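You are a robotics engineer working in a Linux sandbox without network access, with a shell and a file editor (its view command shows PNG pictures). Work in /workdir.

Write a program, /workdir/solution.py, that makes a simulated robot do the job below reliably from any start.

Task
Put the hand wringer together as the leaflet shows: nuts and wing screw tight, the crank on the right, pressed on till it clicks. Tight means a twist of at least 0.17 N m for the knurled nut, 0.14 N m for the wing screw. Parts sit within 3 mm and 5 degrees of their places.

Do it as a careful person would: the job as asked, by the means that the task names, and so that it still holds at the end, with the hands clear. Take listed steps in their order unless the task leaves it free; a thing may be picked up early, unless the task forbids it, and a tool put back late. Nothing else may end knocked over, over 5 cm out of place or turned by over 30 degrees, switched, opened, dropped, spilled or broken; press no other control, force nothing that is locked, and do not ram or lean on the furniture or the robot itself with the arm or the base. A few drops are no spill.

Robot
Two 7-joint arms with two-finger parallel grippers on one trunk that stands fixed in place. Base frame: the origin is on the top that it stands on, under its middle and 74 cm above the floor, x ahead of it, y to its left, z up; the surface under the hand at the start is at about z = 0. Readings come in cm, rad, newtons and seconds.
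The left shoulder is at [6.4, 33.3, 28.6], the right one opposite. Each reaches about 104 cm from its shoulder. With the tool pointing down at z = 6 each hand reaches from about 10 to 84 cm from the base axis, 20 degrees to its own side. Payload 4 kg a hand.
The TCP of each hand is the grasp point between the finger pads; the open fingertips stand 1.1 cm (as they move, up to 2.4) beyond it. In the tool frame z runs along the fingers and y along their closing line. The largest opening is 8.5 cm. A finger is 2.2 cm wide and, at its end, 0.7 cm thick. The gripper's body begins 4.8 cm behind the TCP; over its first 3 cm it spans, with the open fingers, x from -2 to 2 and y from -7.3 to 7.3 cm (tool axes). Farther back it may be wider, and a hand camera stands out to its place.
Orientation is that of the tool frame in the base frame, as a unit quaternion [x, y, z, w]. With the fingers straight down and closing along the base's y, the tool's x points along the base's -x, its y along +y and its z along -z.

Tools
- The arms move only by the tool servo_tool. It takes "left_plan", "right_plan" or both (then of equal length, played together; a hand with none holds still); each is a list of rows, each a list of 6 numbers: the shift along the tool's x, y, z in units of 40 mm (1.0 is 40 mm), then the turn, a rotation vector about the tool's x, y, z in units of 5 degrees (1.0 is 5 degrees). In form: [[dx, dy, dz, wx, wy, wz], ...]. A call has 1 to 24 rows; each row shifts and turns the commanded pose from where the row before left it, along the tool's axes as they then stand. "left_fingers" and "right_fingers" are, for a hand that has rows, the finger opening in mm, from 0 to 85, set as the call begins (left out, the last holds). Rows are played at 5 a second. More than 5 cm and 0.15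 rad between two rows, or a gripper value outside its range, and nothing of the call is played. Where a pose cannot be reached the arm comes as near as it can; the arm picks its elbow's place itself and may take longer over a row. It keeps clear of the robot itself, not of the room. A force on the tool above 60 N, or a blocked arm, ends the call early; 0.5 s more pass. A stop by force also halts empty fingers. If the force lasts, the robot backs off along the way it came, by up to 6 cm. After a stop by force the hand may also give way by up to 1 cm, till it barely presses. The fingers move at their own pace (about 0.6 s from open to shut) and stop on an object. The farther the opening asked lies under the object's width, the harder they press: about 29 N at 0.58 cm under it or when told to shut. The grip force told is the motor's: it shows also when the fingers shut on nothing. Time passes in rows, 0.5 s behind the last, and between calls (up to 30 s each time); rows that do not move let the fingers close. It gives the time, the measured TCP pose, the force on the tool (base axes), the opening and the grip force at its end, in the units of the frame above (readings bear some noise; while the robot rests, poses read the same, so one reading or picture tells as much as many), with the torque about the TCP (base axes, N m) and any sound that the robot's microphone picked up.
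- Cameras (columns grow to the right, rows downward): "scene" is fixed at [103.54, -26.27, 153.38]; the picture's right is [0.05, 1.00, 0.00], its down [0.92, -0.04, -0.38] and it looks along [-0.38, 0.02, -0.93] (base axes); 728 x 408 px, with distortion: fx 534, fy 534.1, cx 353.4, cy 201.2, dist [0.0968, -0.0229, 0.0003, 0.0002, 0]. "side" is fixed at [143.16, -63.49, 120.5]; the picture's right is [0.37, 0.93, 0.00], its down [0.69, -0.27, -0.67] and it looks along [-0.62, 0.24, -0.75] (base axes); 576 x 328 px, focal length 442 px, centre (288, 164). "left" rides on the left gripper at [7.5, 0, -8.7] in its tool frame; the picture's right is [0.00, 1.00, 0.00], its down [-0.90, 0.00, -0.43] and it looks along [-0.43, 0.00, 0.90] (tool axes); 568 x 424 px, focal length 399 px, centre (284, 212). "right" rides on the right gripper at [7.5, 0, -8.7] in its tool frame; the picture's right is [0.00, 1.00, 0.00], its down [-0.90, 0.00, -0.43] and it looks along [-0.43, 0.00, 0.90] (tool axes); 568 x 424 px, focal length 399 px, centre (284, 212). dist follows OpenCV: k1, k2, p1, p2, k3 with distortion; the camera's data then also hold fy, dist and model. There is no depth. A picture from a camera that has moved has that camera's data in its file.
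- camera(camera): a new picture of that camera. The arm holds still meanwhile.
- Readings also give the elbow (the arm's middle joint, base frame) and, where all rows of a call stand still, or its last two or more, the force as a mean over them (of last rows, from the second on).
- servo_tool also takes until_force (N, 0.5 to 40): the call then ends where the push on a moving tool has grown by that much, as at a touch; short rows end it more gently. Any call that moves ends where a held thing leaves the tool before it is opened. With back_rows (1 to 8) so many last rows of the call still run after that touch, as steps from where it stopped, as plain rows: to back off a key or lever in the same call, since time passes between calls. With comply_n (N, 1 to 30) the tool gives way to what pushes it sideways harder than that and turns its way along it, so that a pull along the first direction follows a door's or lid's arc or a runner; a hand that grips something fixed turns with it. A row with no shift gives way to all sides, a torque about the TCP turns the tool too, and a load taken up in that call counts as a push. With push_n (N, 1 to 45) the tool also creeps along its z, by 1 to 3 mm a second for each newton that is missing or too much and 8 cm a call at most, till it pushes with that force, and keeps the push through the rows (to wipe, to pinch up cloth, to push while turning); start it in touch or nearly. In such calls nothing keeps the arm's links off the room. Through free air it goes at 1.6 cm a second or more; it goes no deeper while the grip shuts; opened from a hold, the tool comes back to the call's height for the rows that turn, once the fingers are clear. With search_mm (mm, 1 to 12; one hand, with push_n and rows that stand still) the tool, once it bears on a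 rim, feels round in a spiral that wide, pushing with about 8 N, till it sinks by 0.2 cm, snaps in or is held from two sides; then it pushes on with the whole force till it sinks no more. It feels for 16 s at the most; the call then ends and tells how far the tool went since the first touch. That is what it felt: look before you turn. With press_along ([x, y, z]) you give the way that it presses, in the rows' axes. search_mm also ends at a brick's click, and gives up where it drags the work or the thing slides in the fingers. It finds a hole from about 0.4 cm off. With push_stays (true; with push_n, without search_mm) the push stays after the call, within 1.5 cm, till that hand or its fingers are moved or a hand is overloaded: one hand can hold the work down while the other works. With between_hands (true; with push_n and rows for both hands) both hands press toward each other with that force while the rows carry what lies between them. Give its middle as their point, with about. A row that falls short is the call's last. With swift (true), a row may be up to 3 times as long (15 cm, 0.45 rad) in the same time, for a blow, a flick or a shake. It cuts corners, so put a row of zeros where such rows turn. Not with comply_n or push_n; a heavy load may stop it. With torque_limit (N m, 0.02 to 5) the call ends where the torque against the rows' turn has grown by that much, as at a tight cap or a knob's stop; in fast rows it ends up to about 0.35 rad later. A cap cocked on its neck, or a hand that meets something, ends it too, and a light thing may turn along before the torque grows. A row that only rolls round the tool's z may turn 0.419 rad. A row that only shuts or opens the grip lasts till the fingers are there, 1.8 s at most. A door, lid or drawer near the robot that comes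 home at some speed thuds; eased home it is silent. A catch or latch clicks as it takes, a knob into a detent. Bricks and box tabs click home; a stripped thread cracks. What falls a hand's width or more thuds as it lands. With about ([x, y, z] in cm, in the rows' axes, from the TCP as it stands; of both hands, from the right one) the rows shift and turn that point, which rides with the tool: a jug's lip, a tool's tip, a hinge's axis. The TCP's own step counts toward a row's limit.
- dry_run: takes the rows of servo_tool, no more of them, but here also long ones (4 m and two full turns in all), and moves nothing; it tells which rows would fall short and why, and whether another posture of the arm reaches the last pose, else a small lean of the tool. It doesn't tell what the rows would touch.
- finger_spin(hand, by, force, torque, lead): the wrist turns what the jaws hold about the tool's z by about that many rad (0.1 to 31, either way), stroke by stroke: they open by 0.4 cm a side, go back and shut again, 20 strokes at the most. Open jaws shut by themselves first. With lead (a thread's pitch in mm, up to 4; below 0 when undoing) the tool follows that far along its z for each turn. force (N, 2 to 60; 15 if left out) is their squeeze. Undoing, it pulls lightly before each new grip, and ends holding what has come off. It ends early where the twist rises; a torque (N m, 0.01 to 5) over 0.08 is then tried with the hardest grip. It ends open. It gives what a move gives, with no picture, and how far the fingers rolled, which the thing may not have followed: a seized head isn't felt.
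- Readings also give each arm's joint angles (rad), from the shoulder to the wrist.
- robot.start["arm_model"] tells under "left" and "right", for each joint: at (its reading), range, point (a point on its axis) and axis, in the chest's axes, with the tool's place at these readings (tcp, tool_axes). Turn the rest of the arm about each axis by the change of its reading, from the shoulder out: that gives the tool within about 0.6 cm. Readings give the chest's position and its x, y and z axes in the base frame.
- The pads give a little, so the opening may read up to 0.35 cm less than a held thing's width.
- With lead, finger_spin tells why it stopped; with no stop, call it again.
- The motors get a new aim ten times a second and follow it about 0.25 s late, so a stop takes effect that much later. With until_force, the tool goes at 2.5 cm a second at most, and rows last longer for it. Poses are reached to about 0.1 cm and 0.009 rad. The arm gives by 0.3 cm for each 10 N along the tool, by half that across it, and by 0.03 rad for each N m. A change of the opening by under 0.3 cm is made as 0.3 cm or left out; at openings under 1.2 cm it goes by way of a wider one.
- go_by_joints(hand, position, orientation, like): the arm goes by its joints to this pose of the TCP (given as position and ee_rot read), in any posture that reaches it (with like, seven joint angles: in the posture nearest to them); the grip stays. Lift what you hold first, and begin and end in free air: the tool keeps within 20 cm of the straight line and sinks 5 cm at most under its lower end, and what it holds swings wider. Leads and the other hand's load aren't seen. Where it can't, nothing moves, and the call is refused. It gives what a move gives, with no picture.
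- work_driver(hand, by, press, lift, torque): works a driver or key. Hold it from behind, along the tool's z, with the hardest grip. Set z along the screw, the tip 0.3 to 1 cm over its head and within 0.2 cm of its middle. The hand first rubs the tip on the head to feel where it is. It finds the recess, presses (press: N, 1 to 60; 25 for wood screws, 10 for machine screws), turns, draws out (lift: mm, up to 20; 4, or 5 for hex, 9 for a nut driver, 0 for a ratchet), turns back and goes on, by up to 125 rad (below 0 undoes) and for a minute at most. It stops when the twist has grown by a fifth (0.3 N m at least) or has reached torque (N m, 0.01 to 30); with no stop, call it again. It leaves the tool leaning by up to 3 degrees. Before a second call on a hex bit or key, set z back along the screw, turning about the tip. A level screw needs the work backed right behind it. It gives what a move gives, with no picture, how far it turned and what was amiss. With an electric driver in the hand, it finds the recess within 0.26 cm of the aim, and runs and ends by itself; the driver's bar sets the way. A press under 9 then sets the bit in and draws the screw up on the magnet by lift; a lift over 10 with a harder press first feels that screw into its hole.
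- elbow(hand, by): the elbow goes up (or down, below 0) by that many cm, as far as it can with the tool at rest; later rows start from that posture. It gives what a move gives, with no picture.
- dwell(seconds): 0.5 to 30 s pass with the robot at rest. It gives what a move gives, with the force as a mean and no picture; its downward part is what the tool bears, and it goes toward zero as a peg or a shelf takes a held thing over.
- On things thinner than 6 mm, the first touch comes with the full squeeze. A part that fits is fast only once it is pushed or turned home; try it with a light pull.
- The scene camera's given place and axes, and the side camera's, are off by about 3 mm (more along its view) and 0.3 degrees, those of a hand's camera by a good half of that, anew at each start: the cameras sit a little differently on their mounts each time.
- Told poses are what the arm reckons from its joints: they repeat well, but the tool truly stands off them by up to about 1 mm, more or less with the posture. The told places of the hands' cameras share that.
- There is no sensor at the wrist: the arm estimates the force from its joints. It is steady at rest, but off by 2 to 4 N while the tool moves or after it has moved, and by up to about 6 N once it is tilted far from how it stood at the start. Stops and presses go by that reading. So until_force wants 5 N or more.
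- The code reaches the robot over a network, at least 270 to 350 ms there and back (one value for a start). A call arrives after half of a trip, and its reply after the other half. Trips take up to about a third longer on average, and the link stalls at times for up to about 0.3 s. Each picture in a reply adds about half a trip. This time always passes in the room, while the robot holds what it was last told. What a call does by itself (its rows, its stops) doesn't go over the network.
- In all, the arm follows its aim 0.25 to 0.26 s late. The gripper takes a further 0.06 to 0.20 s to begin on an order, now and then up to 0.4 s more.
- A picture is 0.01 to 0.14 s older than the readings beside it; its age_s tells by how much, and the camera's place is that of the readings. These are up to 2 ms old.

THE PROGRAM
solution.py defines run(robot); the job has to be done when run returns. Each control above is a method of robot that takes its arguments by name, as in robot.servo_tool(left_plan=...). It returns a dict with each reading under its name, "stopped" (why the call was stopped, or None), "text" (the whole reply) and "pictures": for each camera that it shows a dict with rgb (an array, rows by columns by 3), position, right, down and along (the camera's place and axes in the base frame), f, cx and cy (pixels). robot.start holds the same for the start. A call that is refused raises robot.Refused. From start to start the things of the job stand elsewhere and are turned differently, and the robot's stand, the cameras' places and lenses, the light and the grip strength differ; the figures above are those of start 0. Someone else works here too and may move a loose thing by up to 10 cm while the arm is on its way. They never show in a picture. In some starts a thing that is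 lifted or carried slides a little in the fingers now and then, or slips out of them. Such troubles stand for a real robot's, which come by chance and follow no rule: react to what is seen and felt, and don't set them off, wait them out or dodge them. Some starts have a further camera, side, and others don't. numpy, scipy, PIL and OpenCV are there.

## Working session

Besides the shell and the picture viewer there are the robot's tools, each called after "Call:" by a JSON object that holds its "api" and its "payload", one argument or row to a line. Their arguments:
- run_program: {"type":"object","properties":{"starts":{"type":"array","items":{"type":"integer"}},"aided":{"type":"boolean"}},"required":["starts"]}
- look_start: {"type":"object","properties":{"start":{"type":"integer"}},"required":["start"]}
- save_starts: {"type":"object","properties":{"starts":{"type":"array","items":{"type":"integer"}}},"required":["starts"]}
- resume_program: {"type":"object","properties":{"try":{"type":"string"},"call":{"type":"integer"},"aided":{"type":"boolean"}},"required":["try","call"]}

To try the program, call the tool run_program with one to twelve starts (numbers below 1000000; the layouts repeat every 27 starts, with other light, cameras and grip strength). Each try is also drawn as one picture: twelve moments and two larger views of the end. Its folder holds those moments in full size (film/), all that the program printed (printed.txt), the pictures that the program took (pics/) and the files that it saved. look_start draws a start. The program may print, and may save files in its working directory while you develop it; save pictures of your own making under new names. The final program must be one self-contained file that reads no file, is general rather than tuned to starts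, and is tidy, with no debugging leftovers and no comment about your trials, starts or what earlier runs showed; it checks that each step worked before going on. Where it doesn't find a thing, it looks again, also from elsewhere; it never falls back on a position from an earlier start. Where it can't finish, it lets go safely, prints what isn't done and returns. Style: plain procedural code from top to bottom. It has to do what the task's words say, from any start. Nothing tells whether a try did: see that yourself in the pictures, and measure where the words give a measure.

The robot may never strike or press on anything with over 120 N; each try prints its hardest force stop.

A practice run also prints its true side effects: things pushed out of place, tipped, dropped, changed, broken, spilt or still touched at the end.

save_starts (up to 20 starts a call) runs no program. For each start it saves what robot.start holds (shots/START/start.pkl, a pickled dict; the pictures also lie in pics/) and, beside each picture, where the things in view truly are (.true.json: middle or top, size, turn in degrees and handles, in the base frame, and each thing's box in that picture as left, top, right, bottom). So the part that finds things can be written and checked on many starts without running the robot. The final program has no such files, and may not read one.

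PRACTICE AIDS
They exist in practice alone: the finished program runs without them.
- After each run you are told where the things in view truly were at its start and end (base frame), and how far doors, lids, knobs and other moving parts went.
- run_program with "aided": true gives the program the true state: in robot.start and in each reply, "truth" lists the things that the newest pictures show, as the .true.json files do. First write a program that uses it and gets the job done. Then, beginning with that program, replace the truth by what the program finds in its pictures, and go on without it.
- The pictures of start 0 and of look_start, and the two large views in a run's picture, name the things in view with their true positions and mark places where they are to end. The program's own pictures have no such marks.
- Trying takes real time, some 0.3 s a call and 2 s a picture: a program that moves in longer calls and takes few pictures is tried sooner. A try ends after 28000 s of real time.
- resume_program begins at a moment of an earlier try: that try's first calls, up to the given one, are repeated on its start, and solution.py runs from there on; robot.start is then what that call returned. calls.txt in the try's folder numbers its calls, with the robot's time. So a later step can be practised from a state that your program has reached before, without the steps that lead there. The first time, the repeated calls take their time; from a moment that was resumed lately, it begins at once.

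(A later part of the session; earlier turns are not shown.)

```bash
cd /workdir; cat src/c_*.py src/d_*.py
```

```text
# ---------------------------------------------------------------- finding shapes in pictures

# hue from and to (degrees), least and most saturation, least and most brightness (the table's is 1)
COLOURS = {'green': (95, 175, .2, 1, .1, 2), 'red': (345, 374, .4, 1, .15, 2), 'blue': (195, 240, .2, 1, .1, 2),
           'orange': (14, 37, .5, 1, .25, 2), 'brass': (30, 62, .42, 1, .15, 2), 'wood': (22, 56, .17, .75, .4, 2),
           'black': (0, 360, 0, 1, 0, .5), 'pale': (0, 360, 0, .22, .45, 9)}


def view_of(shot, bodies):
    """A picture without its distortion, its camera, and the bodies of the robot that stand in it."""
    rgb, focal, centre = shot['rgb'], shot['f'], np.array([shot['cx'], shot['cy']]) - .5
    if 'dist' in shot:
        lens = np.array([[focal, 0, centre[0]], [0, shot.get('fy', focal), centre[1]], [0, 0, 1]])
        grid = cv2.initUndistortRectifyMap(lens, np.array(shot['dist']), None, np.c_[lens[:, 0], (0, focal, 0), lens[:, 2]],
                                           rgb.shape[1::-1], cv2.CV_32FC1)
        rgb = cv2.remap(rgb, *grid, cv2.INTER_CUBIC, borderMode=cv2.BORDER_REPLICATE)
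    image = cv2.GaussianBlur(rgb.astype(np.float32), (0, 0), .7)
    pixels = image[::3, ::3].reshape(-1, 3)
    grey = pixels[(np.ptp(pixels, axis=1) < .25 * pixels.max(1)) & (pixels.max(1) > 70)]
    white = np.median(grey, 0) if len(grey) > 200 else np.full(3, 180.)
    change = np.hypot(*[np.linalg.norm(np.gradient(image, axis=axis), axis=2) for axis in (0, 1)])
    axes = Rotation.from_matrix(np.array([shot['right'], shot['down'], shot['along']]).T).as_matrix()
    hsv = cv2.cvtColor(image / np.float32(white), cv2.COLOR_RGB2HSV)
    grain = max(2., 2 * np.median(change[image.min(2) < 245]))
    corners = cv2.cornerMinEigenVal(hsv[..., 2], 3) > .0003
    window = (int(8 * focal / max(shot['position'][2], 20)),) * 2
    printed = cv2.blur(np.float32(corners & (hsv[..., 1] < .3) & (hsv[..., 2] > .6)), window) > .17
    return Record(image=image, hsv=hsv, grain=grain, printed=printed, focal=focal, centre=centre,
                  size=np.array(rgb.shape[1::-1]), T=pose(shot['position'], axes), bodies=bodies)


def project(view, points):
    seen = apply(inv(view.T), points)
    return seen[:, :2] / np.maximum(seen[:, 2:], .1) * view.focal + view.centre


def on_level(view, pixels, z):
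    rays = np.c_[(pixels - view.centre) / view.focal, np.ones(len(pixels))] @ view.T[:3, :3].T
    return view.T[:3, 3] + rays * (z - view.T[2, 3]) / np.minimum(rays[:, 2:], -.05)


def in_sight(view, points, others=()):
    pixels = project(view, points)
    seen = ((pixels > 4) & (pixels < view.size - 5)).all(1)
    seen[seen] = ~hidden(points[seen], view.T[:3, 3], view.bodies + list(others))
    return seen


def coloured(view, colour, pixels):
    columns, rows = np.round(pixels).astype(int).T
    if colour == 'print':
        return view.printed[rows, columns]
    first, last, *limits = COLOURS[colour]
    hue, saturation, value = view.hsv[rows, columns].T
    return (((hue - first) % 360 <= last - first) & (saturation >= limits[0]) & (saturation <= limits[1])
            & (value >= limits[2]) & (value <= limits[3]))


def facing(form, eye):
    """The edge points that make an outline or a sharp edge toward the eye."""
    one, other = ((eye - form.points) * form.ones).sum(1), ((eye - form.points) * form.others).sum(1)
    return np.flatnonzero((one * other < 0) | (form.sharp & (one > 0) & (other > 0)))


def outline(view, form, T, others):
    some = facing(form, apply(inv(T), view.T[:3, 3]))
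    return some[in_sight(view, apply(T, form.points[some]), [(form, T)] + list(others))]


def nearest_edges(view, form, T, some, reach):
    """For each edge point: the way across its edge in the picture, how far off an edge shows, and how clearly."""
    pixels = project(view, apply(T, form.points[some]))
    along = unit(project(view, apply(T, form.points[some] + .01 * form.tangents[some])) - pixels)
    across = np.c_[along[:, 1], -along[:, 0]]
    steps = np.arange(-np.ceil(reach) - 1, np.ceil(reach) + 1.1, .5)
    lines = [cv2.remap(view.image, np.float32((pixels + side * along)[:, None] + steps[:, None] * across[:, None]),
                       None, cv2.INTER_LINEAR, borderMode=cv2.BORDER_REPLICATE) for side in (-1.5, 0, 1.5)]
    change = np.linalg.norm(sum(lines)[:, 2:] - sum(lines)[:, :-2], axis=2) / 3
    askew = np.linalg.norm(lines[2] - lines[0], axis=2)[:, 2:-2] / 3
    before, peak, after, steps = change[:, :-2], change[:, 1:-1], change[:, 2:], steps[2:-2]
    clear = np.where((peak > before) & (peak >= after) & (peak > view.grain) & (askew < .6 * peak), peak, 0)
    best = np.arange(len(some)), (clear / (clear + 12) * np.exp(-.5 * (steps / reach) ** 2)).argmax(1)
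    offsets = steps[best[1]] + .25 * (before - after)[best] / np.minimum((before + after - 2 * peak)[best], -1e-6)
    return across, np.where(clear[best] > 0, offsets, 0), clear[best] / (clear[best] + 8)


def pixels_per_cm(view, form, T):
    return view.focal / np.linalg.norm(apply(T, form.middle) - view.T[:3, 3])


def fit(form, T, views, slack, others=(), reach=.5, pivot=None):
    """Moves a shape onto its edges in the views. slack: how far it may be off along and about the pivot's axes."""
    pivot = T if pivot is None else pivot
    stiffness, step = np.diag(1 / np.maximum(slack, 1e-3) ** 2), np.zeros(6)

    def placed(change):
        return pivot @ twist(change) @ inv(pivot) @ T

    for stage, share in enumerate((1, .7, .45, .25, .12, 0)):
        if stage % 3 == 0:
            outlines = [(view, outline(view, form, placed(step), others)) for view in views]
        rows = []
        for view, some in outlines:
            if len(some) > 3:
                span = max(1.5, share * reach * pixels_per_cm(view, form, T))
                across, offsets, weights = nearest_edges(view, form, placed(step), some, span)
                at = np.array([(project(view, apply(placed(step + nudge), form.points[some])) * across).sum(1)
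                               for nudge in np.r_[np.zeros((1, 6)), np.eye(6) * .01]])
                rows.append(np.c_[(at[1:] - at[0]).T / .01, offsets, weights * min(1, 9 / np.sqrt(len(some))),
                                  np.full(len(some), span)])
        if not rows:
            break
        slopes, (offsets, weights, spans) = np.concatenate(rows)[:, :6], np.concatenate(rows)[:, 6:].T
        change = np.zeros(6)
        for width in (1, .5, .3):
            trusted = slopes.T * (weights ** 2 / (1 + ((offsets - slopes @ change) / (width * spans)) ** 2))
            change = np.linalg.solve(trusted @ slopes + stiffness, trusted @ offsets - stiffness @ step)
        step = step + change
    return placed(step)


def support(form, T, views, others=(), colour=None, across=(0, 0, 0)):
    """How well the views bear a shape out, from 0 to 1, and how much of its outline they have in sight.

    With across, edges that run that way do not count."""
    found, tinted, in_view = [], [], 0.
    for view in views:
        some = outline(view, form, T, others)
        if len(some) > 3:
            span = 1 + .03 * pixels_per_cm(view, form, T)
            _, offsets, weights = nearest_edges(view, form, T, some, span)
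            found += list(((weights > 0) & (np.abs(offsets) < span))[np.abs(form.tangents[some] @ (across @ T[:3, :3])) < .7])
            in_view = max(in_view, len(some) / len(facing(form, apply(inv(T), view.T[:3, 3]))))
            if colour:
                points = apply(T, form.inner)
                tinted += list(coloured(view, colour, project(view, points[in_sight(view, points, others)])))
    if not found:
        return 0., 0.
    return np.mean(found) * (min(1., np.mean(tinted) / .75) if len(tinted) > 5 else 1.), in_view


def edge_pixels(view):
    """The edges of a picture: pixels, and the way they run."""
    slopes = [np.int16(cv2.Sobel(view.image, cv2.CV_32F, *order)) for order in ((1, 0), (0, 1))]
    rows, columns = np.nonzero(cv2.Canny(*slopes, 5 * view.grain, 8 * view.grain, L2gradient=True))
    dx, dy = (slope[rows, columns].astype(float) for slope in slopes)
    channel = np.arange(len(rows)), (dx ** 2 + dy ** 2).argmax(1)
    return np.c_[columns, rows].astype(float), unit(np.c_[-dy[channel], dx[channel]])


def candidates(sort, rest, views, centre, span, others, count):
    """The likeliest poses of a shape that rests so, within span of the centre, by its level edges and its colour."""
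    form = sort.form
    cell = float(np.clip(form.radius / 20, .16, .35))
    some = facing(form, apply(inv(rest), (0, 0, 1000)))
    some = some[~hidden(form.points[some], apply(inv(rest), (0, 0, 1000)), [(form, np.eye(4))])]
    tangents = form.tangents[some] @ rest[:3, :3].T
    level = np.random.default_rng(0).permutation(np.flatnonzero(np.abs(tangents[:, 2]) < .3))[:90]
    edges, ways = apply(rest, form.points[some][level]), bearing_of(tangents[level].T)
    inner = apply(rest, form.inner[:0 if sort.colour == 'pale' else 24])
    points, layer = np.r_[edges, inner], max(1.5, form.radius / 6)
    heights = np.r_[np.round(edges[:, 2] * 2) / 2, np.round(inner[:, 2] / layer) * layer]
    border = int(np.linalg.norm(points[:, :2], axis=1).max() / cell) + 2
    inside = 2 * int(span / cell) + 1
    size, corner = inside + 2 * border, np.array(centre[:2]) - (inside // 2 + border) * cell
    grid = corner + cell * np.indices((size, size)).reshape(2, -1).T
    coarse = corner + 4 * cell * (np.indices((size // 4 + 1,) * 2).reshape(2, -1).T + .5)
    maps = {}
    for z in set(heights):
        hits, looks = np.zeros((13, size, size), np.uint8), np.zeros((size, size), np.uint8)
        for view in views:
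            seen = in_sight(view, np.c_[coarse, np.full(len(coarse), z)], others).reshape(size // 4 + 1, -1)
            seen = seen.repeat(4, 0).repeat(4, 1)[:size, :size]
            looks += seen
            if z in heights[:len(edges)]:
                if not hasattr(view, 'edges'):
                    view.edges = edge_pixels(view)
                spots = on_level(view, view.edges[0], z)
                runs = bearing_of((on_level(view, view.edges[0] + view.edges[1], z) - spots).T) / 15
                i, j = np.round((spots[:, :2] - corner) / cell).astype(int).T
                keep = (i >= 0) & (j >= 0) & (i < size) & (j < size)
                marks = np.zeros((12, size, size), np.uint8)
                for side in (-.5, .5):
                    marks[np.round(runs[keep] + side).astype(int) % 12, i[keep], j[keep]] = 1
                hits[:12] += np.array([cv2.dilate(mark, np.ones((3, 3))) for mark in marks]) * seen
            if z in heights[len(edges):]:
                pixels = project(view, np.c_[grid[seen.ravel()], np.full(seen.sum(), z)])
                hits[12][seen] += coloured(view, sort.colour, np.clip(pixels, 0, view.size - 1))
        maps[z] = np.uint8((hits + np.float32(.1)) / (looks + np.float32(.3)) * 40)
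    turns = sort.turns if rest[2, 2] > .99 else 1
    yaws = np.arange(0, 360 / turns, np.degrees(1.5 / (border - 2))) if turns else [0.]
    best, best_yaw = np.zeros((inside, inside), np.uint16), np.zeros((inside, inside))
    for yaw in yaws:
        score = np.zeros((inside, inside), np.uint16)
        cues = np.r_[np.round((ways + yaw) / 15).astype(int) % 12, np.full(len(inner), 12)]
        cells = np.round(apply(turn(z=yaw), points)[:, :2] / cell).astype(int) + border
        for (i, j), z, cue in zip(cells, heights, cues):
            score += maps[z][cue, i:i + inside, j:j + inside] * np.uint8(3 if cue == 12 else 1)
        best_yaw[score > best] = yaw
        best = np.maximum(best, score)
    poses = []
    for _ in range(count):
        i, j = np.unravel_index(best.argmax(), best.shape)
        poses.append(shift(*(corner + cell * (np.array([i, j]) + border))) @ turn(z=best_yaw[i, j]) @ rest)
        clear = int(min(1.5, form.radius) / cell)
        best[max(0, i - clear):i + clear + 1, max(0, j - clear):j + clear + 1] = 0
    return poses


ON_TABLE = (1, 1, .02, .1, .1, 15)


def settled(sort, T, views, others, reach=.5, slack=ON_TABLE):
    """A resting shape fitted to the views: its support, how much of it is in sight, and its pose."""
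    T = fit(sort.form, T, views, slack, others, reach, pose(apply(T, sort.form.middle)))
    return *support(sort.form, T, views, others, sort.colour), T


# ---------------------------------------------------------------- the robot

# What the program knows: the last reply, where the cameras sit, what the hands hold, and the things.
W = Record(robot=None, reply=None, shoulder={}, mount={}, held={}, missed=[], things=[], frame=None, clicked=False)


def other_hand(hand):
    return HANDS[1 - HANDS.index(hand)]


def tool(hand):
    return pose(W.reply[hand + '_position'], Rotation.from_quat(W.reply[hand + '_ee_rot']).as_matrix())


def width(hand):
    return W.reply[hand + '_width']


def call(control, **arguments):
    W.reply = {**W.reply, **getattr(W.robot, control)(**arguments)}
    W.clicked = W.clicked or bool(re.search(r'heard:.*(snap|click)', W.reply['text']))
    return W.reply


def arm_bodies(hand):
    joints = [W.shoulder[hand] * (1, 1, 0), W.shoulder[hand], np.array(W.reply[hand + '_elbow']),
              apply(tool(hand), (0, 0, -WRIST))]
    return [(LIMB, pose(start + unit(end - start) * along) @ aligned(end - start))
            for start, end in zip(joints, joints[1:]) for along in np.linspace(0, np.linalg.norm(end - start) - 12, 3)]


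def robot_bodies():
    return [(TRUNK, np.eye(4))] + [body for hand in HANDS for body in arm_bodies(hand) + [hand_at(width(hand), tool(hand))]]


def named(name):
    return next(thing for thing in W.things if thing.name == name)


def body_of(thing):
    return thing.sort.form, thing.T


def bodies(*but):
    """The things whose places are known."""
    return [body_of(thing) for thing in W.things if thing.T is not None and not thing.astray and not any(thing is one for one in but)]


def obstacles(hand, *but):
    far = other_hand(hand)
    return (bodies(W.held[hand], *but) + [(TRUNK, np.eye(4)), hand_at(width(far), tool(far))]
            + arm_bodies(far) + arm_bodies(hand)[:3])


def picture(camera):
    shot = call('camera', camera=camera)['pictures'][camera]
    view = view_of(shot, robot_bodies())
    view.camera = camera
    if camera in HANDS:
        view.tool = view.T @ inv(CAMERA)
        view.T = view.tool @ W.mount[camera]
    return view


def posture(hand, T):
    """For these tool poses, with the elbow up: the wrist, its distance from the shoulder, and the way the forearm points."""
    wrist = T[..., :3, 3] - WRIST * T[..., :3, 2]
    line = unit(wrist - W.shoulder[hand])
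    length = dot(line, wrist - W.shoulder[hand])
    cosine = np.clip((FOREARM ** 2 + length ** 2 - UPPER_ARM ** 2) / (2 * FOREARM * length), -1, 1)
    return wrist, length, line * cosine - unit((0, 0, 1) - line * line[..., 2:]) * np.sqrt(1 - cosine ** 2)


def off_walls(hand, T):
    """Whether the wrist and the elbow keep away from the walls behind the wringer and behind the robot."""
    wrist, _, forearm = posture(hand, T)
    elbow = wrist - FOREARM * forearm
    return ((apply(inv(W.frame.T), wrist)[..., 1] < 37) & (apply(inv(W.frame.T), elbow)[..., 1] < 34)
            & (apply(inv(W.frame.T), elbow)[..., 0] < 84))


def reaches(hand, T):
    """Whether the arm takes these tool poses at ease and has not missed them before."""
    x, z = T[..., :3, 0], T[..., :3, 2]
    wrist, length, forearm = posture(hand, T)
    bend = dot(forearm, z)
    downward = dot(unit(z - forearm * bend), unit(forearm * forearm[..., 2:] - (0, 0, 1)))
    easy = ((25.5 < length) & (length < 72.7) & (-.41 < bend) & (bend < .96) & (downward > -.3)
            & (dot(unit(forearm - z * bend), x) > -.87) & (dot(wrist[..., :2], wrist[..., :2]) > 10.5 ** 2))[..., 0]
    easy = easy & off_walls(hand, T)
    for which, missed in W.missed:
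        if which == hand:
            easy = easy & (np.abs((T - missed) * (1, 1, 1, .05)).max((-2, -1)) > .14)
    return easy


def twisted(hand, T):
    """How far round the wrist is rolled in these tool poses, from 0 to 1."""
    return (1 - dot(unit(T[..., :2, 3] - W.shoulder[hand][:2]), unit(T[..., :2, 0]))[..., 0]) / 2


def to_polar(hand, T):
    """A tool pose as azimuth about the arm's base, radius, height, lean (two angles) and roll."""
    offset = T[:2, 3] - W.shoulder[hand][:2]
    local = turn(z=-bearing_of(offset)) @ T
    lean = aligned(-local[:3, 2])
    return np.r_[bearing_of(offset), np.linalg.norm(offset), T[2, 3], steps_of(lean)[3:5],
                 bearing_of((inv(lean) @ local)[:3, 0])]


def from_polar(hand, place):
    azimuth, radius, height, lean_x, lean_y, roll = place
    return (shift(*W.shoulder[hand][:2]) @ turn(z=azimuth) @ shift(radius, 0, height) @ turn(lean_x, lean_y)
            @ turn(z=roll) @ DOWN)


def straight(start, end, step=3.5):
    """The poses of a straight move, a row apart."""
    change = steps_of(inv(start) @ end)
    count = int(max(np.linalg.norm(change[:3]) / step, np.linalg.norm(change[3:]) / min(8, 5 * step)) + .999) or 1
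    return [start @ twist(change * (i + 1) / count) for i in range(count)]


def swung(hand, start, end, step=4.4):
    """The poses of a move round the arm's own base, between two polar places."""
    change = np.abs(end - start)
    length = np.linalg.norm([np.radians(change[0]) * max(start[1], end[1]), change[1], change[2]])
    count = int(max(length / step, (abs(end[0] - start[0] + end[5] - start[5]) + change[3] + change[4]
                                   + change[0] * np.radians(np.abs(np.r_[start[3:5], end[3:5]]).max())) / 8)) + 1
    return [from_polar(hand, start + (end - start) * (i + 1) / count) for i in range(count)]


def rows_of(start, path):
    return [(steps_of(inv(A) @ B) / (4, 4, 4, 5, 5, 5)).tolist() for A, B in zip([start] + path, path)]


def can_follow(hand, path):
    some = [path[i] for i in sorted(set(np.linspace(len(path) - 1, 0, 24).round().astype(int)))]
    try:
        return 'fall short' not in W.robot.dry_run(**{hand + '_plan': rows_of(tool(hand), some)})['text']
    except W.robot.Refused:
        return False


def follow_load(hand):
    """Keeps track of the held thing; raises Mishap if it has left the fingers."""
    thing = W.held[hand]
    if thing:
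        thing.T = tool(hand) @ thing.grip
        if width(hand) < thing.width - .45 or 'left the tool' in str(W.reply['stopped']):
            thing.grip, thing.astray, W.held[hand] = None, True, None
            raise Mishap(f'the {thing.name} has slipped out of the fingers')


def play(hand, path, opening=None, **options):
    """Moves the tool through the poses, ending with a short row. True if it got to the last."""
    if opening is not None:
        options[hand + '_fingers'] = float(np.clip(opening * 10, 0, 85))
    back = steps_of(inv(path[-1]) @ ([tool(hand)] + path)[-2])
    size = max(np.linalg.norm(back[:3]) / .25, np.linalg.norm(back[3:]) / 1.3)
    if size > 1.9:
        path = path[:-1] + [path[-1] @ twist(back / size), path[-1]]
    rows = rows_of(tool(hand), path)
    for first in range(0, len(path), 24):
        reply = call('servo_tool', **{hand + '_plan': rows[first:first + 24]}, **options)
        follow_load(hand)
        distance, angle = apart(tool(hand), path[first:first + 24][-1])
        if reply['stopped'] or distance > 1 or angle > 3:
            return False
    return True


def move(hand, T, step=3.5, **options):
    return play(hand, straight(tool(hand), T, step), **options)


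def lift(hand, by, step=2):
    return move(hand, shift(z=by) @ tool(hand), step)


def clearance(T, opening, others, load=None, enough=1.):
    """The room that the hand, and the (shape, grip) that it carries, have at this pose."""
    moving = [hand_at(opening, T)] + ([(load[0], T @ load[1])] if load else [])
    return min(min(gap(body, others, enough), apply(body[1], body[0].corners)[:, 2].min() + .2) for body in moving)


def routes(hand, goal, opening):
    """Free ways for the hand from where it is to the goal: plain ones, low before high, and then winding ones."""
    held, ends = W.held[hand], (tool(hand), goal)
    load, others = held and (held.sort.form, held.grip), obstacles(hand)
    rooms = [clearance(T, opening, others, load, 1.5) - .1 for T in ends]
    if rooms[1] < 0:
        return
    start, end = (to_polar(hand, T) for T in ends)
    chance = np.random.default_rng(0)

    def free(a, b):
        for share in chance.permutation(np.linspace(0, 1, 2 * len(swung(hand, a, b)) + 2)[1:]):
            T = from_polar(hand, a + (b - a) * share)
            need = min([1.3] + [room + .05 * apart(T, one)[0] for room, one in zip(rooms, ends)])
            if not off_walls(hand, T) or clearance(T, opening, others, load, need) < need:
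                return False
        return True

    def through(places):
        legs = [swung(hand, a, b, 2.8 if held else 4.4) for a, b in zip(places, places[1:]) if np.abs(a - b).max() > .01]
        return [T for leg in legs for T in leg + leg[-1:]][:-1] or [goal]

    def raised(place, height, wider):
        higher = [np.r_[place[0], place[1] + wider + pull, max(height, place[2]), place[3:]]
                  for pull in sorted(np.arange(-21, 21.5, 1.5), key=abs)]
        return next((one for one in higher if reaches(hand, from_polar(hand, one))), place)

    rounds = [(height, wider) for height in (1, 10, 13, 16) for wider in (0, 6, 12, 18)] if held else []
    for height, wider in [(0, 0)] + rounds + [(height, 0) for height in (12, 20, 28, 34, 40)]:
        places = [start, raised(start, height, wider), raised(end, height, wider), end] if height else [start, end]
        if all(free(a, b) for a, b in zip(places, places[1:])):
            yield through(places)
    trees = [[start]], [[end]]
    for trial in range(600):
        tree, facing_tree = trees[trial % 2], trees[1 - trial % 2]
        stem = tree[chance.integers(len(tree))]
        place = stem[-1] + chance.uniform() * ((0, 0, 16, 0, 0, 0) + chance.normal(size=6) * (10, 7, 8, 12, 12, 35))
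        if place[2] < 48 and abs(place[5]) < 170 and reaches(hand, from_polar(hand, place)) and free(stem[-1], place):
            tree.append(stem + [place])
            other = max(facing_tree, key=lambda way: way[-1][2] + 15 * chance.uniform())
            if free(place, other[-1]):
                yield through((tree[-1] + other[::-1])[::1 - 2 * (trial % 2)])


def travel(hand, goal, opening=None, beyond=()):
    """Takes the hand to the goal through free air, if it can also go on from there to the poses beyond."""
    for path in itertools.islice(routes(hand, goal, max(width(hand), opening or 0)), 3):
        if can_follow(hand, path + list(beyond)):
            if play(hand, path, opening):
                return True
            lift(hand, 2)
            break
    W.missed.append((hand, goal))
    return False


PARKED = {'right': (-40, 29, 42, 0, 0, 0), 'left': (-5, 36, 38, 0, 0, 0)}


def unfold(hand):
    """Parks an arm in its plain posture, from high in the air."""
    goal, model = from_polar(hand, PARKED[hand]), W.model[hand]
    like = [np.radians(PARKED[hand][0]) * np.sign(model['axis'][0][2]), 0, 0, 1.5, 0, 1.6, 0]
    call('go_by_joints', hand=hand, position=goal[:3, 3].tolist(), like=like,
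         orientation=Rotation.from_matrix(goal[:3, :3]).as_quat().tolist())


def park(hand):
    """Takes an arm out of the way; if the other one hems it in, that one first."""
    for rise in (0, 4, 6):
        for which in (hand, other_hand(hand)):
            goal = from_polar(which, PARKED[which])
            if apart(tool(which), goal)[0] < 1 or (not rise or lift(which, rise)) and travel(which, goal):
                if which == hand:
                    return
    raise Stuck(f'the {hand} arm finds no way back')


def crossed(hand, T):
    """Whether the arm would lie across the other one at this tool pose, as seen from above."""
    lines = [np.linspace((W.shoulder[which], wrist), (wrist, end[:3, 3]), 9).reshape(-1, 3)[:, :2]
             for which, end in ((hand, T), (other_hand(hand), tool(other_hand(hand)))) for wrist in [apply(end, (0, 0, -WRIST))]]
    return np.linalg.norm(lines[0][::2, None] - lines[1], axis=2).min() < 13


def look(hand, points, distance, but=(), leans=(0, 20, 40), seen_from=(), keep_off=()):
    """Brings the hand's camera to where it sees the points best from a new side. True if it got there."""
    middle, others, far = (points.min(0) + points.max(0)) / 2, obstacles(hand) + list(keep_off), other_hand(hand)
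    here, options, ranked = to_polar(hand, tool(hand)), [], []
    for lean in leans:
        for way, roll in itertools.product(range(0, 360, 45 if lean else 360), range(0, 360, 30)):
            T = pose(middle) @ turn(z=way) @ turn(y=lean) @ turn(z=roll - way) @ DOWN
            T = T @ pose(-apply(CAMERA, distance * unit((0, -.17, 1))))
            side = unit(apply(T, CAMERA[:3, 3]) - middle)
            if reaches(hand, T) and not crossed(hand, T) and all(side @ unit(eye - middle) < .87 for eye in seen_from):
                options.append((lean / 200 + abs(to_polar(hand, T)[5] - here[5]) / 1500, T))
    screens = bodies(*but) + [(TRUNK, np.eye(4)), hand_at(width(far), tool(far))] + arm_bodies(far) + arm_bodies(hand)[:3]
    for cost, T in sorted(options, key=lambda option: option[0]):
        if len(ranked) > 2 and cost > sorted(option[0] for option in ranked)[2]:
            break
        if clearance(T, OPEN, others, enough=2) >= 2:
            lens = Record(T=T @ CAMERA, bodies=[hand_at(OPEN, T)], **W.lens)
            ranked.append((cost + 1 - in_sight(lens, points, screens).mean(), T))
    return any(travel(hand, T, OPEN) for _, T in sorted(ranked, key=lambda option: option[0])[:5])
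```

```bash
cd /workdir; cat src/e_*.py src/f_*.py src/g_*.py
```

```text
# ---------------------------------------------------------------- finding the things

def add_thing(name, T=None):
    W.things.append(Record(name=name, sort=KINDS[name], T=T, fixed=not KINDS[name].holds, grip=None, astray=False))
    return W.things[-1]


def calibrate(hand, shot):
    """Finds how the camera sits on its mount, from the open fingers' pads in its picture."""
    view, y = view_of(shot, []), width(hand) / 2
    pads = shape(mirrored([finger(y, y + .155, 1.09, 1.09), finger(y + .155, y + .665, 1.09)], 'y'), spacing=.12)
    x, inner = pads.points[:, 0], np.abs(pads.points[:, 1]) < y + .01
    keep = np.where(inner, (pads.points[:, 2] > -2.4) & (x < .8), x > .95)
    pads = Record(**{**vars(pads), **{name: getattr(pads, name)[keep] for name in ('points', 'tangents', 'ones', 'others', 'sharp')}})
    view.T = CAMERA
    T = np.eye(4)
    for reach in (.45, .25):
        T = fit(pads, T, [view], (.17, .17, .25, .1, .1, .1), reach=reach, pivot=CAMERA)
    W.mount[hand] = inv(T) @ CAMERA
    W.lens = dict(focal=view.focal, centre=view.centre, size=view.size)


def begin(robot):
    W.robot, W.reply, W.model = robot, robot.start, robot.start['arm_model']
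    W.things, W.missed, W.frame = [], [], None
    for hand in HANDS:
        W.shoulder[hand] = np.array([*W.model[hand]['point'][0][:2], 0]) + W.reply['chest position']
        W.held[hand] = None
        calibrate(hand, robot.start['pictures'][hand])


def patch(x, y, half_x, half_y):
    """Points on the table round a place given in the wringer's axes."""
    return apply(W.frame.T, box(np.linspace(x - half_x, x + half_x, 7), np.linspace(y - half_y, y + half_y, 5), (1.,)))



def middle_of(thing):
    return apply(thing.T, thing.sort.form.middle)


def search(thing, views, centre, span, rests=None, reach=.5, count=5):
    """The best place for a thing within span of the centre, and its support."""
    sort, others, best = thing.sort, bodies(thing), (0., None)
    for rest in rests or sort.ready:
        for T in candidates(sort, rest, views, centre, span, others, count):
            for way in (0, 180) if sort.mark else (0,):
                score, in_view, found = settled(sort, T @ turn(z=way), views, others, reach)
                if sort.mark:
                    score *= .6 + .5 * support(sort.mark, found, views, others)[0]
                if score > best[0] and in_view > .6 and overlap((sort.form, found), others) < .12:
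                    best = score, found
    return best


def find_frame(views):
    """Finds the wringer's frame and the leaflet, which stands behind it."""
    W.frame, leaflet = add_thing('frame'), add_thing('leaflet')
    score, W.frame.T = search(W.frame, views[-1:], (45, -15), 70, reach=1.2)
    if score < .3:
        raise Stuck('the frame is not to be seen')
    find_leaflet(leaflet, views, W.frame.T[:2, 3], 55)
    if apply(inv(W.frame.T), middle_of(leaflet))[1] < 0:
        W.frame.T = W.frame.T @ turn(z=180)


def find_leaflet(leaflet, views, centre, span):
    others = bodies(leaflet)
    found = [settled(leaflet.sort, T, views, others, 2.5)
             for T in candidates(leaflet.sort, leaflet.sort.ready[0], views, centre, span, others, 10)]
    found = [one for one in found if apply(inv(one[2]), W.frame.T[:3, 3])[1] < 0 and one[1] > .4]
    if not found:
        raise Stuck('the leaflet is not to be seen')
    leaflet.T = max(found, key=lambda one: one[0])[2]
    log('leaflet', max(found, key=lambda one: one[0])[:2], _loc(leaflet.T))


def nearer_hand(point):
    return min(HANDS, key=lambda hand: abs(np.linalg.norm((point - W.shoulder[hand])[:2]) - 45))


def look_round(places, distance, **options):
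    """Pictures of the table at places in the wringer's axes, each by the hand that is better placed for it."""
    views, leaflet = [], W.things[1]
    for hand in HANDS:
        for place in places:
            points = patch(*place)
            points = points[apply(inv(leaflet.T), points)[:, 1] < -1]
            if len(points) > 3 and hand == nearer_hand(points.mean(0)):
                park(other_hand(hand))
                if look(hand, points, distance, [] if any(place[:2]) else [W.frame], **options):
                    views.append(picture(hand))
    return views


SURVEY = [(x, y, 16, 10) for x, y in ((0, 0), (0, 15), (-30, 6), (-30, -17), (0, -19), (30, -19), (32, 0), (32, 15))] \
    + [(18, 12, 8, 6)]


def take_stock(views):
    for thing in W.things:
        if thing.T is None:
            score, T = search(thing, views, W.frame.T[:2, 3], 58)
            log('found', thing.name, round(score, 2), _loc(T) if T is not None else None)
            if score > .52:
                thing.T = T
                if 'roller' in thing.name:
                    add_thing('cradle', shift(z=-T[2, 3]) @ T)
                if thing.name == 'wing screw':
                    add_thing('holder', shift(z=-T[2, 3]) @ T)


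def survey():
    """Finds the frame and all the parts."""
    views = [view_of(shot, robot_bodies()) for shot in W.robot.start['pictures'].values()]
    for hand in ('left', 'right'):
        unfold(hand)
    views.append(picture('scene'))
    find_frame(views)
    close = look_round(SURVEY, 40)
    for reach in (1.2, .4):
        W.frame.T = settled(W.frame.sort, W.frame.T, [view for view in close if view.camera == 'right'], [], reach)[2]
    log('frame', _dv.fmt(W.frame.T))
    find_leaflet(W.things[1], views + close, W.things[1].T[:2, 3], 25)
    for name, sort in KINDS.items():
        for _ in range((name in PAIRS) + 1 if sort.holds else 0):
            add_thing(name)
    take_stock(close)
    if any(thing.T is None for thing in W.things):
        take_stock(close + look_round([(x + 5, y - 4, 12, 8) for x, y, _, _ in SURVEY], 32, leans=(20, 40)))
    missing = [thing.name for thing in W.things if thing.T is None]
    if missing:
        raise Stuck('not found: ' + ', '.join(missing))



def find_again(thing, views):
    """Looks for a thing that is not where it was: in the views at hand, from above, and then further round."""
    last, thing.astray = middle_of(thing), True
    x, y, _ = apply(inv(W.frame.T), last)
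    for places, span in (((), 12), ([(x, y, 12, 12)], 15),
                         ([(x + dx, y + dy, 12, 9) for dx in (-12, 12) for dy in (-9, 9)], 28), (SURVEY, 80)):
        views = views + look_round(places, 36)
        score, T = search(thing, views, last, span, count=3 + span // 8)
        log('again', thing.name, span, round(score, 2), _loc(T) if T is not None else None)
        if score > .55:
            thing.T, thing.astray = T, False
            return
    raise Stuck(f'the {thing.name} is nowhere to be seen')


def check_round(thing, view):
    """Refits a thing and its neighbours to a close view. False if any of them had gone from its place."""
    gone = []
    for one in loose():
        if one is thing or gap(body_of(thing), [body_of(one)], 7) < 7:
            score, in_view, T = settled(one.sort, one.T, [view], bodies(one), slack=(.3, .3, .02, .1, .1, 3))
            log('  check', one.name, round(score, 2), round(in_view, 2), steps_of(inv(one.T) @ T).round(2))
            if score > .4 and (one is thing or in_view > .8):
                one.T = T
            elif score < (.4 if one is thing else .2) and in_view > (.2 if one is thing else .6):
                gone.append(one)
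    for one in gone:
        find_again(one, [view])
    return not gone


# ---------------------------------------------------------------- choosing holds

UP = np.array([0., 0, 1])


def loose():
    return [thing for thing in W.things if not thing.fixed and thing.T is not None and thing.grip is None]


def alike(sort, T, turns=None):
    """The poses in which a part looks the same as in T."""
    return np.array([T @ turn(z=angle) for angle in np.arange(0, 360, 360 / (turns or sort.turns or 24))])


def standing_obstacles(thing):
    return bodies(thing) + [(TRUNK, np.eye(4))] + arm_bodies('left')[:3] + arm_bodies('right')[:3]


def effort(hand, T, back):
    """What it costs the hand to come to these tool poses from so far back; infinite where it cannot."""
    able = ((T[..., 2, 2] < -.45) & (T[..., 2, :] @ (10, 0, -8.2, 1) > 1)
            & reaches(hand, T) & reaches(hand, pose(back) @ T))
    stretch = np.maximum(posture(hand, pose(back) @ T)[1][..., 0] - 70, 0)
    return np.where(able, twisted(hand, T) + 3 * (1 + T[..., 2, 2]) + (hand == 'left') / 4 + stretch, np.inf)


def passes(T, way, distances, openings, others, margin):
    """Whether the hand has this much room at all those distances back from a pose, with each of the openings."""
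    return all(clearance(pose(way * back) @ T, opening, others, enough=margin) >= margin
               for opening in openings for back in distances)


def jaw_room(T, wide, body, others, margin):
    """The opening, a little over the body's width, with which the hand can come down to the pose; or None."""
    return next((opening for opening in (wide + 1.4, wide + .8)
                 if passes(T, UP, (0, 1.5, 3, 5, 7), (opening, wide), others, margin)
                 and passes(T, UP, (0, 1, 2, 4), [opening], [body], .1)), None)


def plans(thing, start, goal):
    """The ways to take a thing from start to the goal in one hold, the better ones first."""
    holds, others, options, rooms = thing.sort.holds, standing_obstacles(thing), [], {}
    takes, ends = start @ thing.sort.poses, goal.poses[:, None] @ thing.sort.poses
    costs = np.array([hold.cost if hold.seats or not goal.seat else np.inf for hold in holds])
    for hand in HANDS:
        cost = costs + effort(hand, takes, 6 * UP) + effort(hand, ends, goal.hover * goal.way)
        options += [(cost[i, k], hand, i, k) for i, k in np.argwhere(cost < np.inf)]
    for _, hand, i, k in sorted(options):
        wide, end = holds[k].width, tuple(ends[i, k].round(2).flat)
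        if end not in rooms and rooms.get(k, True):
            rooms[end] = passes(ends[i, k], goal.way, np.linspace(goal.drop, goal.hover, 4), (wide + .8, wide), others, .12)
        if k not in rooms and rooms[end]:
            rooms[k] = jaw_room(takes[k], wide, (thing.sort.form, start), others, .3)
        if rooms.get(k) and rooms[end]:
            yield Record(thing=thing, hand=hand, hold=holds[k], target=goal.poses[i], goal=goal)


def places(thing, rests):
    """Goals on the table for a thing that rests so: with room round them, in reach of both hands, and near it."""
    form, others, chosen = thing.sort.form, standing_obstacles(thing), []
    spots = [W.frame.T @ shift(x, y) for x in np.arange(-40, 44, 3.) for y in np.arange(-24, 15, 3.)]
    spots = [spot for spot in spots if all(31 < np.linalg.norm((spot[:3, 3] - W.shoulder[hand])[:2]) < 68 for hand in HANDS)]
    for spot in sorted(spots, key=lambda spot: apart(spot, thing.T)[0] / 15 - gap((PAD, spot), others, 7)):
        if len(chosen) < 6 and all(apart(spot, one)[0] > 8 for one in chosen):
            chosen.append(spot)
            for rest in rests:
                for yaw in range(0, 360 // (thing.sort.turns or 8) if rest[2, 2] > .99 else 360, 45):
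                    T = spot @ turn(z=yaw) @ shift(*-apply(rest, form.middle)[:2]) @ rest
                    if gap((form, T), others, 1.5) >= 1.5 and apply(inv(W.frame.T) @ T, form.corners)[:, 1].min() > -28:
                        yield Record(poses=alike(thing.sort, T), way=UP, hover=3., drop=0., seat=False)


def as_it_lies(thing):
    return [thing.T] if apply(thing.T, thing.sort.form.corners)[:, 2].min() < .15 else []


def relays(thing, goal):
    """The first of several holds that bring a thing to the goal: it is set upright, or before that on its side."""
    goals = [goal]
    for rests in (thing.sort.rests[:1], thing.sort.rests[1:], as_it_lies(thing)):
        useful = (place for place in places(thing, rests) if any(any(plans(thing, place.poses[0], one)) for one in goals))
        layer = []
        for place in itertools.islice(useful, 10):
            layer.append(place)
            yield from plans(thing, thing.T, place)
        goals = layer or goals


def clearings(thing):
    """Holds that take one of a thing's close neighbours out of the way."""
    gaps = [(gap(body_of(thing), [body_of(one)], 5), i) for i, one in enumerate(loose()) if one is not thing]
    for one in (loose()[i] for distance, i in sorted(gaps) if distance < 5):
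        for place in itertools.islice(places(one, as_it_lies(one)), 6):
            yield from plans(one, one.T, place)


# ---------------------------------------------------------------- picking up and putting down

def rest(hand, rows=3, **options):
    return play(hand, [tool(hand)] * rows, **options)


def ease(hand, T, way=UP):
    """Comes to a pose closely, from just short of it: the arm does not follow the very shortest moves."""
    return play(hand, straight(tool(hand), pose(.5 * way) @ T, 2) + [pose(.25 * way) @ T, T])


def feel(hand, T, force=7, step=.45):
    """Moves to the pose, or till the hand meets something. Returns how far short it stopped."""
    short = np.inf
    for _ in range(4):
        play(hand, straight(tool(hand), T, step), until_force=force)
        before, short = short, apart(tool(hand), T)[0]
        if short < .25 or short > before - .15:
            break
    return short


def push(hand, way, force, rows=10, **options):
    """Presses against the way with this force."""
    call('servo_tool', **{hand + '_plan': [[0] * 6] * rows}, push_n=force,
         press_along=(-way @ tool(hand)[:3, :3]).tolist(), **options)
    follow_load(hand)


def withdraw(hand, by=5):
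    """Draws the hand back, upward or along its fingers, whichever leaves it more room."""
    others, ends = obstacles(hand), (shift(z=by) @ tool(hand), tool(hand) @ shift(z=-by))
    rooms = [sum(clearance(T, width(hand), others, enough=.3) for T in straight(tool(hand), end, by / 5.5)) for end in ends]
    move(hand, ends[np.argmax(rooms)], 1.2)


def in_hand(hand, views, tool_pose, trust=.16):
    """Refits the held thing, which counts as having slid only if that fits better by trust. Returns its support."""
    follow_load(hand)
    thing = W.held[hand]
    form, others, pivot = thing.sort.form, bodies(thing), tool_pose @ shift(z=tips_of(thing.width) - .6)
    slack = (.07, 0, .06, 0, .15, 0) if len(views) > 1 else (.05, 0, .015, 0, .03, 0)
    fits = [fit(form, pivot @ shift(x) @ inv(pivot) @ tool_pose @ thing.grip, views, slack, others, .25, pivot)
            for x in ((0, -.3, .3) if form.radius > 8 and len(views) > 1 else (0,))]
    best = max(fits, key=lambda T: support(form, T, views, others, across=pivot[:3, 0])[0])
    score = steady = support(form, best, views, others)[0]
    for x, z, angle in [(0, 0, 0)] + list(itertools.product((-.5, .5), (0, .6), (-30 / form.radius, 30 / form.radius))):
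        T = pivot @ shift(x, 0, z) @ turn(y=angle) @ inv(pivot) @ tool_pose @ thing.grip
        for reach in (.6, .25):
            T = fit(form, T, views, (.3, 0, .3, 0, 5, 0), others, reach, pivot)
        slid = support(form, T, views, others)[0]
        if slid > max(score, steady + trust):
            best, score = T, slid
        if score > .68:
            break
    log('  in hand', len(views), steady, score, steps_of(inv(pivot) @ best @ inv(thing.grip) @ inv(tool_pose) @ pivot).round(2)[[0, 2, 4]])
    thing.grip = inv(tool_pose) @ best
    thing.T = tool(hand) @ thing.grip
    return score


def pick(plan):
    """Takes a thing up in the planned hold. False if the hand cannot get there."""
    thing, hand, hold = plan.thing, plan.hand, plan.hold
    park(other_hand(hand))
    hover = shift(z=6) @ thing.T @ hold.T
    if not travel(hand, hover, OPEN if thing.sort.form.radius > 5 else min(OPEN, hold.width + 3.5), [thing.T @ hold.T]):
        return False
    if not check_round(thing, picture(hand)):
        raise Mishap(f'something has been moved near the {thing.name}')
    goal = thing.T @ hold.T
    opening = jaw_room(goal, hold.width, body_of(thing), obstacles(hand, thing), .2)
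    if not opening:
        W.missed.append((hand, hover))
        return False
    over = apply(thing.T, thing.sort.form.corners)[:, 2].max() + 1 - apply(goal, (0, 0, 2.4))[2]
    move(hand, shift(z=np.clip(over, 2.5, 5.5)) @ goal, 2, opening=opening)
    if feel(hand, goal) > .3:
        raise Mishap(f'the fingers met something over the {thing.name}')
    rest(hand, opening=max(hold.width - .7, 0))
    if abs(width(hand) - hold.width + .1) > .4:
        rest(hand, opening=opening)
        thing.astray = True
        raise Mishap(f'the fingers did not close on the {thing.name}')
    rise = max(4, backing(thing.sort, thing.T, UP, bodies(thing), .25, 12) + 1.5)
    thing.grip = twist(steps_of(inv(tool(hand)) @ goal) * (1, 0, 1, 0, 1, 0)) @ inv(hold.T)
    thing.width, W.held[hand] = hold.width, thing
    if feel(hand, shift(z=rise) @ goal, 20) > 1:
        let_go(hand)
        thing.astray = True
        raise Mishap(f'the {thing.name} does not come up')
    return True


def let_go(hand, wider=.8):
    thing, W.held[hand] = W.held[hand], None
    thing.grip = None
    rest(hand, opening=thing.width + wider)


def put_down(hand, targets=()):
    """Sets the held thing on the table: at one of the targets, or else wherever there is room."""
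    thing = W.held[hand]
    park(other_hand(hand))
    for target in itertools.chain(targets, (T for place in places(thing, thing.sort.rests) for T in place.poses)):
        goal = target @ inv(thing.grip)
        if (effort(hand, goal, 3 * UP) < np.inf and passes(goal, UP, (.2, 2), (thing.width + 1.2, thing.width), obstacles(hand), .1)
                and travel(hand, shift(z=3) @ goal, beyond=[goal])):
            break
    else:
        raise Stuck(f'there is no room to put the {thing.name} down')
    in_hand(hand, [picture(hand)], tool(hand))
    goal = target @ inv(thing.grip)
    move(hand, shift(z=1.2) @ goal, 1.5)
    short = feel(hand, shift(z=-.3) @ goal, 5, .2)
    log('  put down', _loc(target), short)
    let_go(hand, 1.2)
    thing.T, thing.astray = target, short > .8
    withdraw(hand, 6)
    if thing.astray:
        raise Mishap(f'the {thing.name} has come down on something')


def fetch(name, goal):
    """Takes up a part of that name so that it can go to the goal, after setting it down elsewhere if need be."""
    for _ in range(25):
        things = [thing for thing in loose() if thing.name == name]
        plan = next(itertools.chain(*[plans(thing, thing.T, goal) for thing in things],
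                                    *[relays(thing, goal) for thing in things], *map(clearings, things)), None)
        if not plan:
            break
        log('plan' if plan.goal is goal else 'relay', plan.thing.name, plan.hand, plan.hold.cost, _loc(plan.thing.T @ plan.hold.T))
        if pick(plan):
            if plan.goal is goal:
                return plan
            put_down(plan.hand, [plan.target])
    raise Stuck(f'the {name} cannot be taken up')
```

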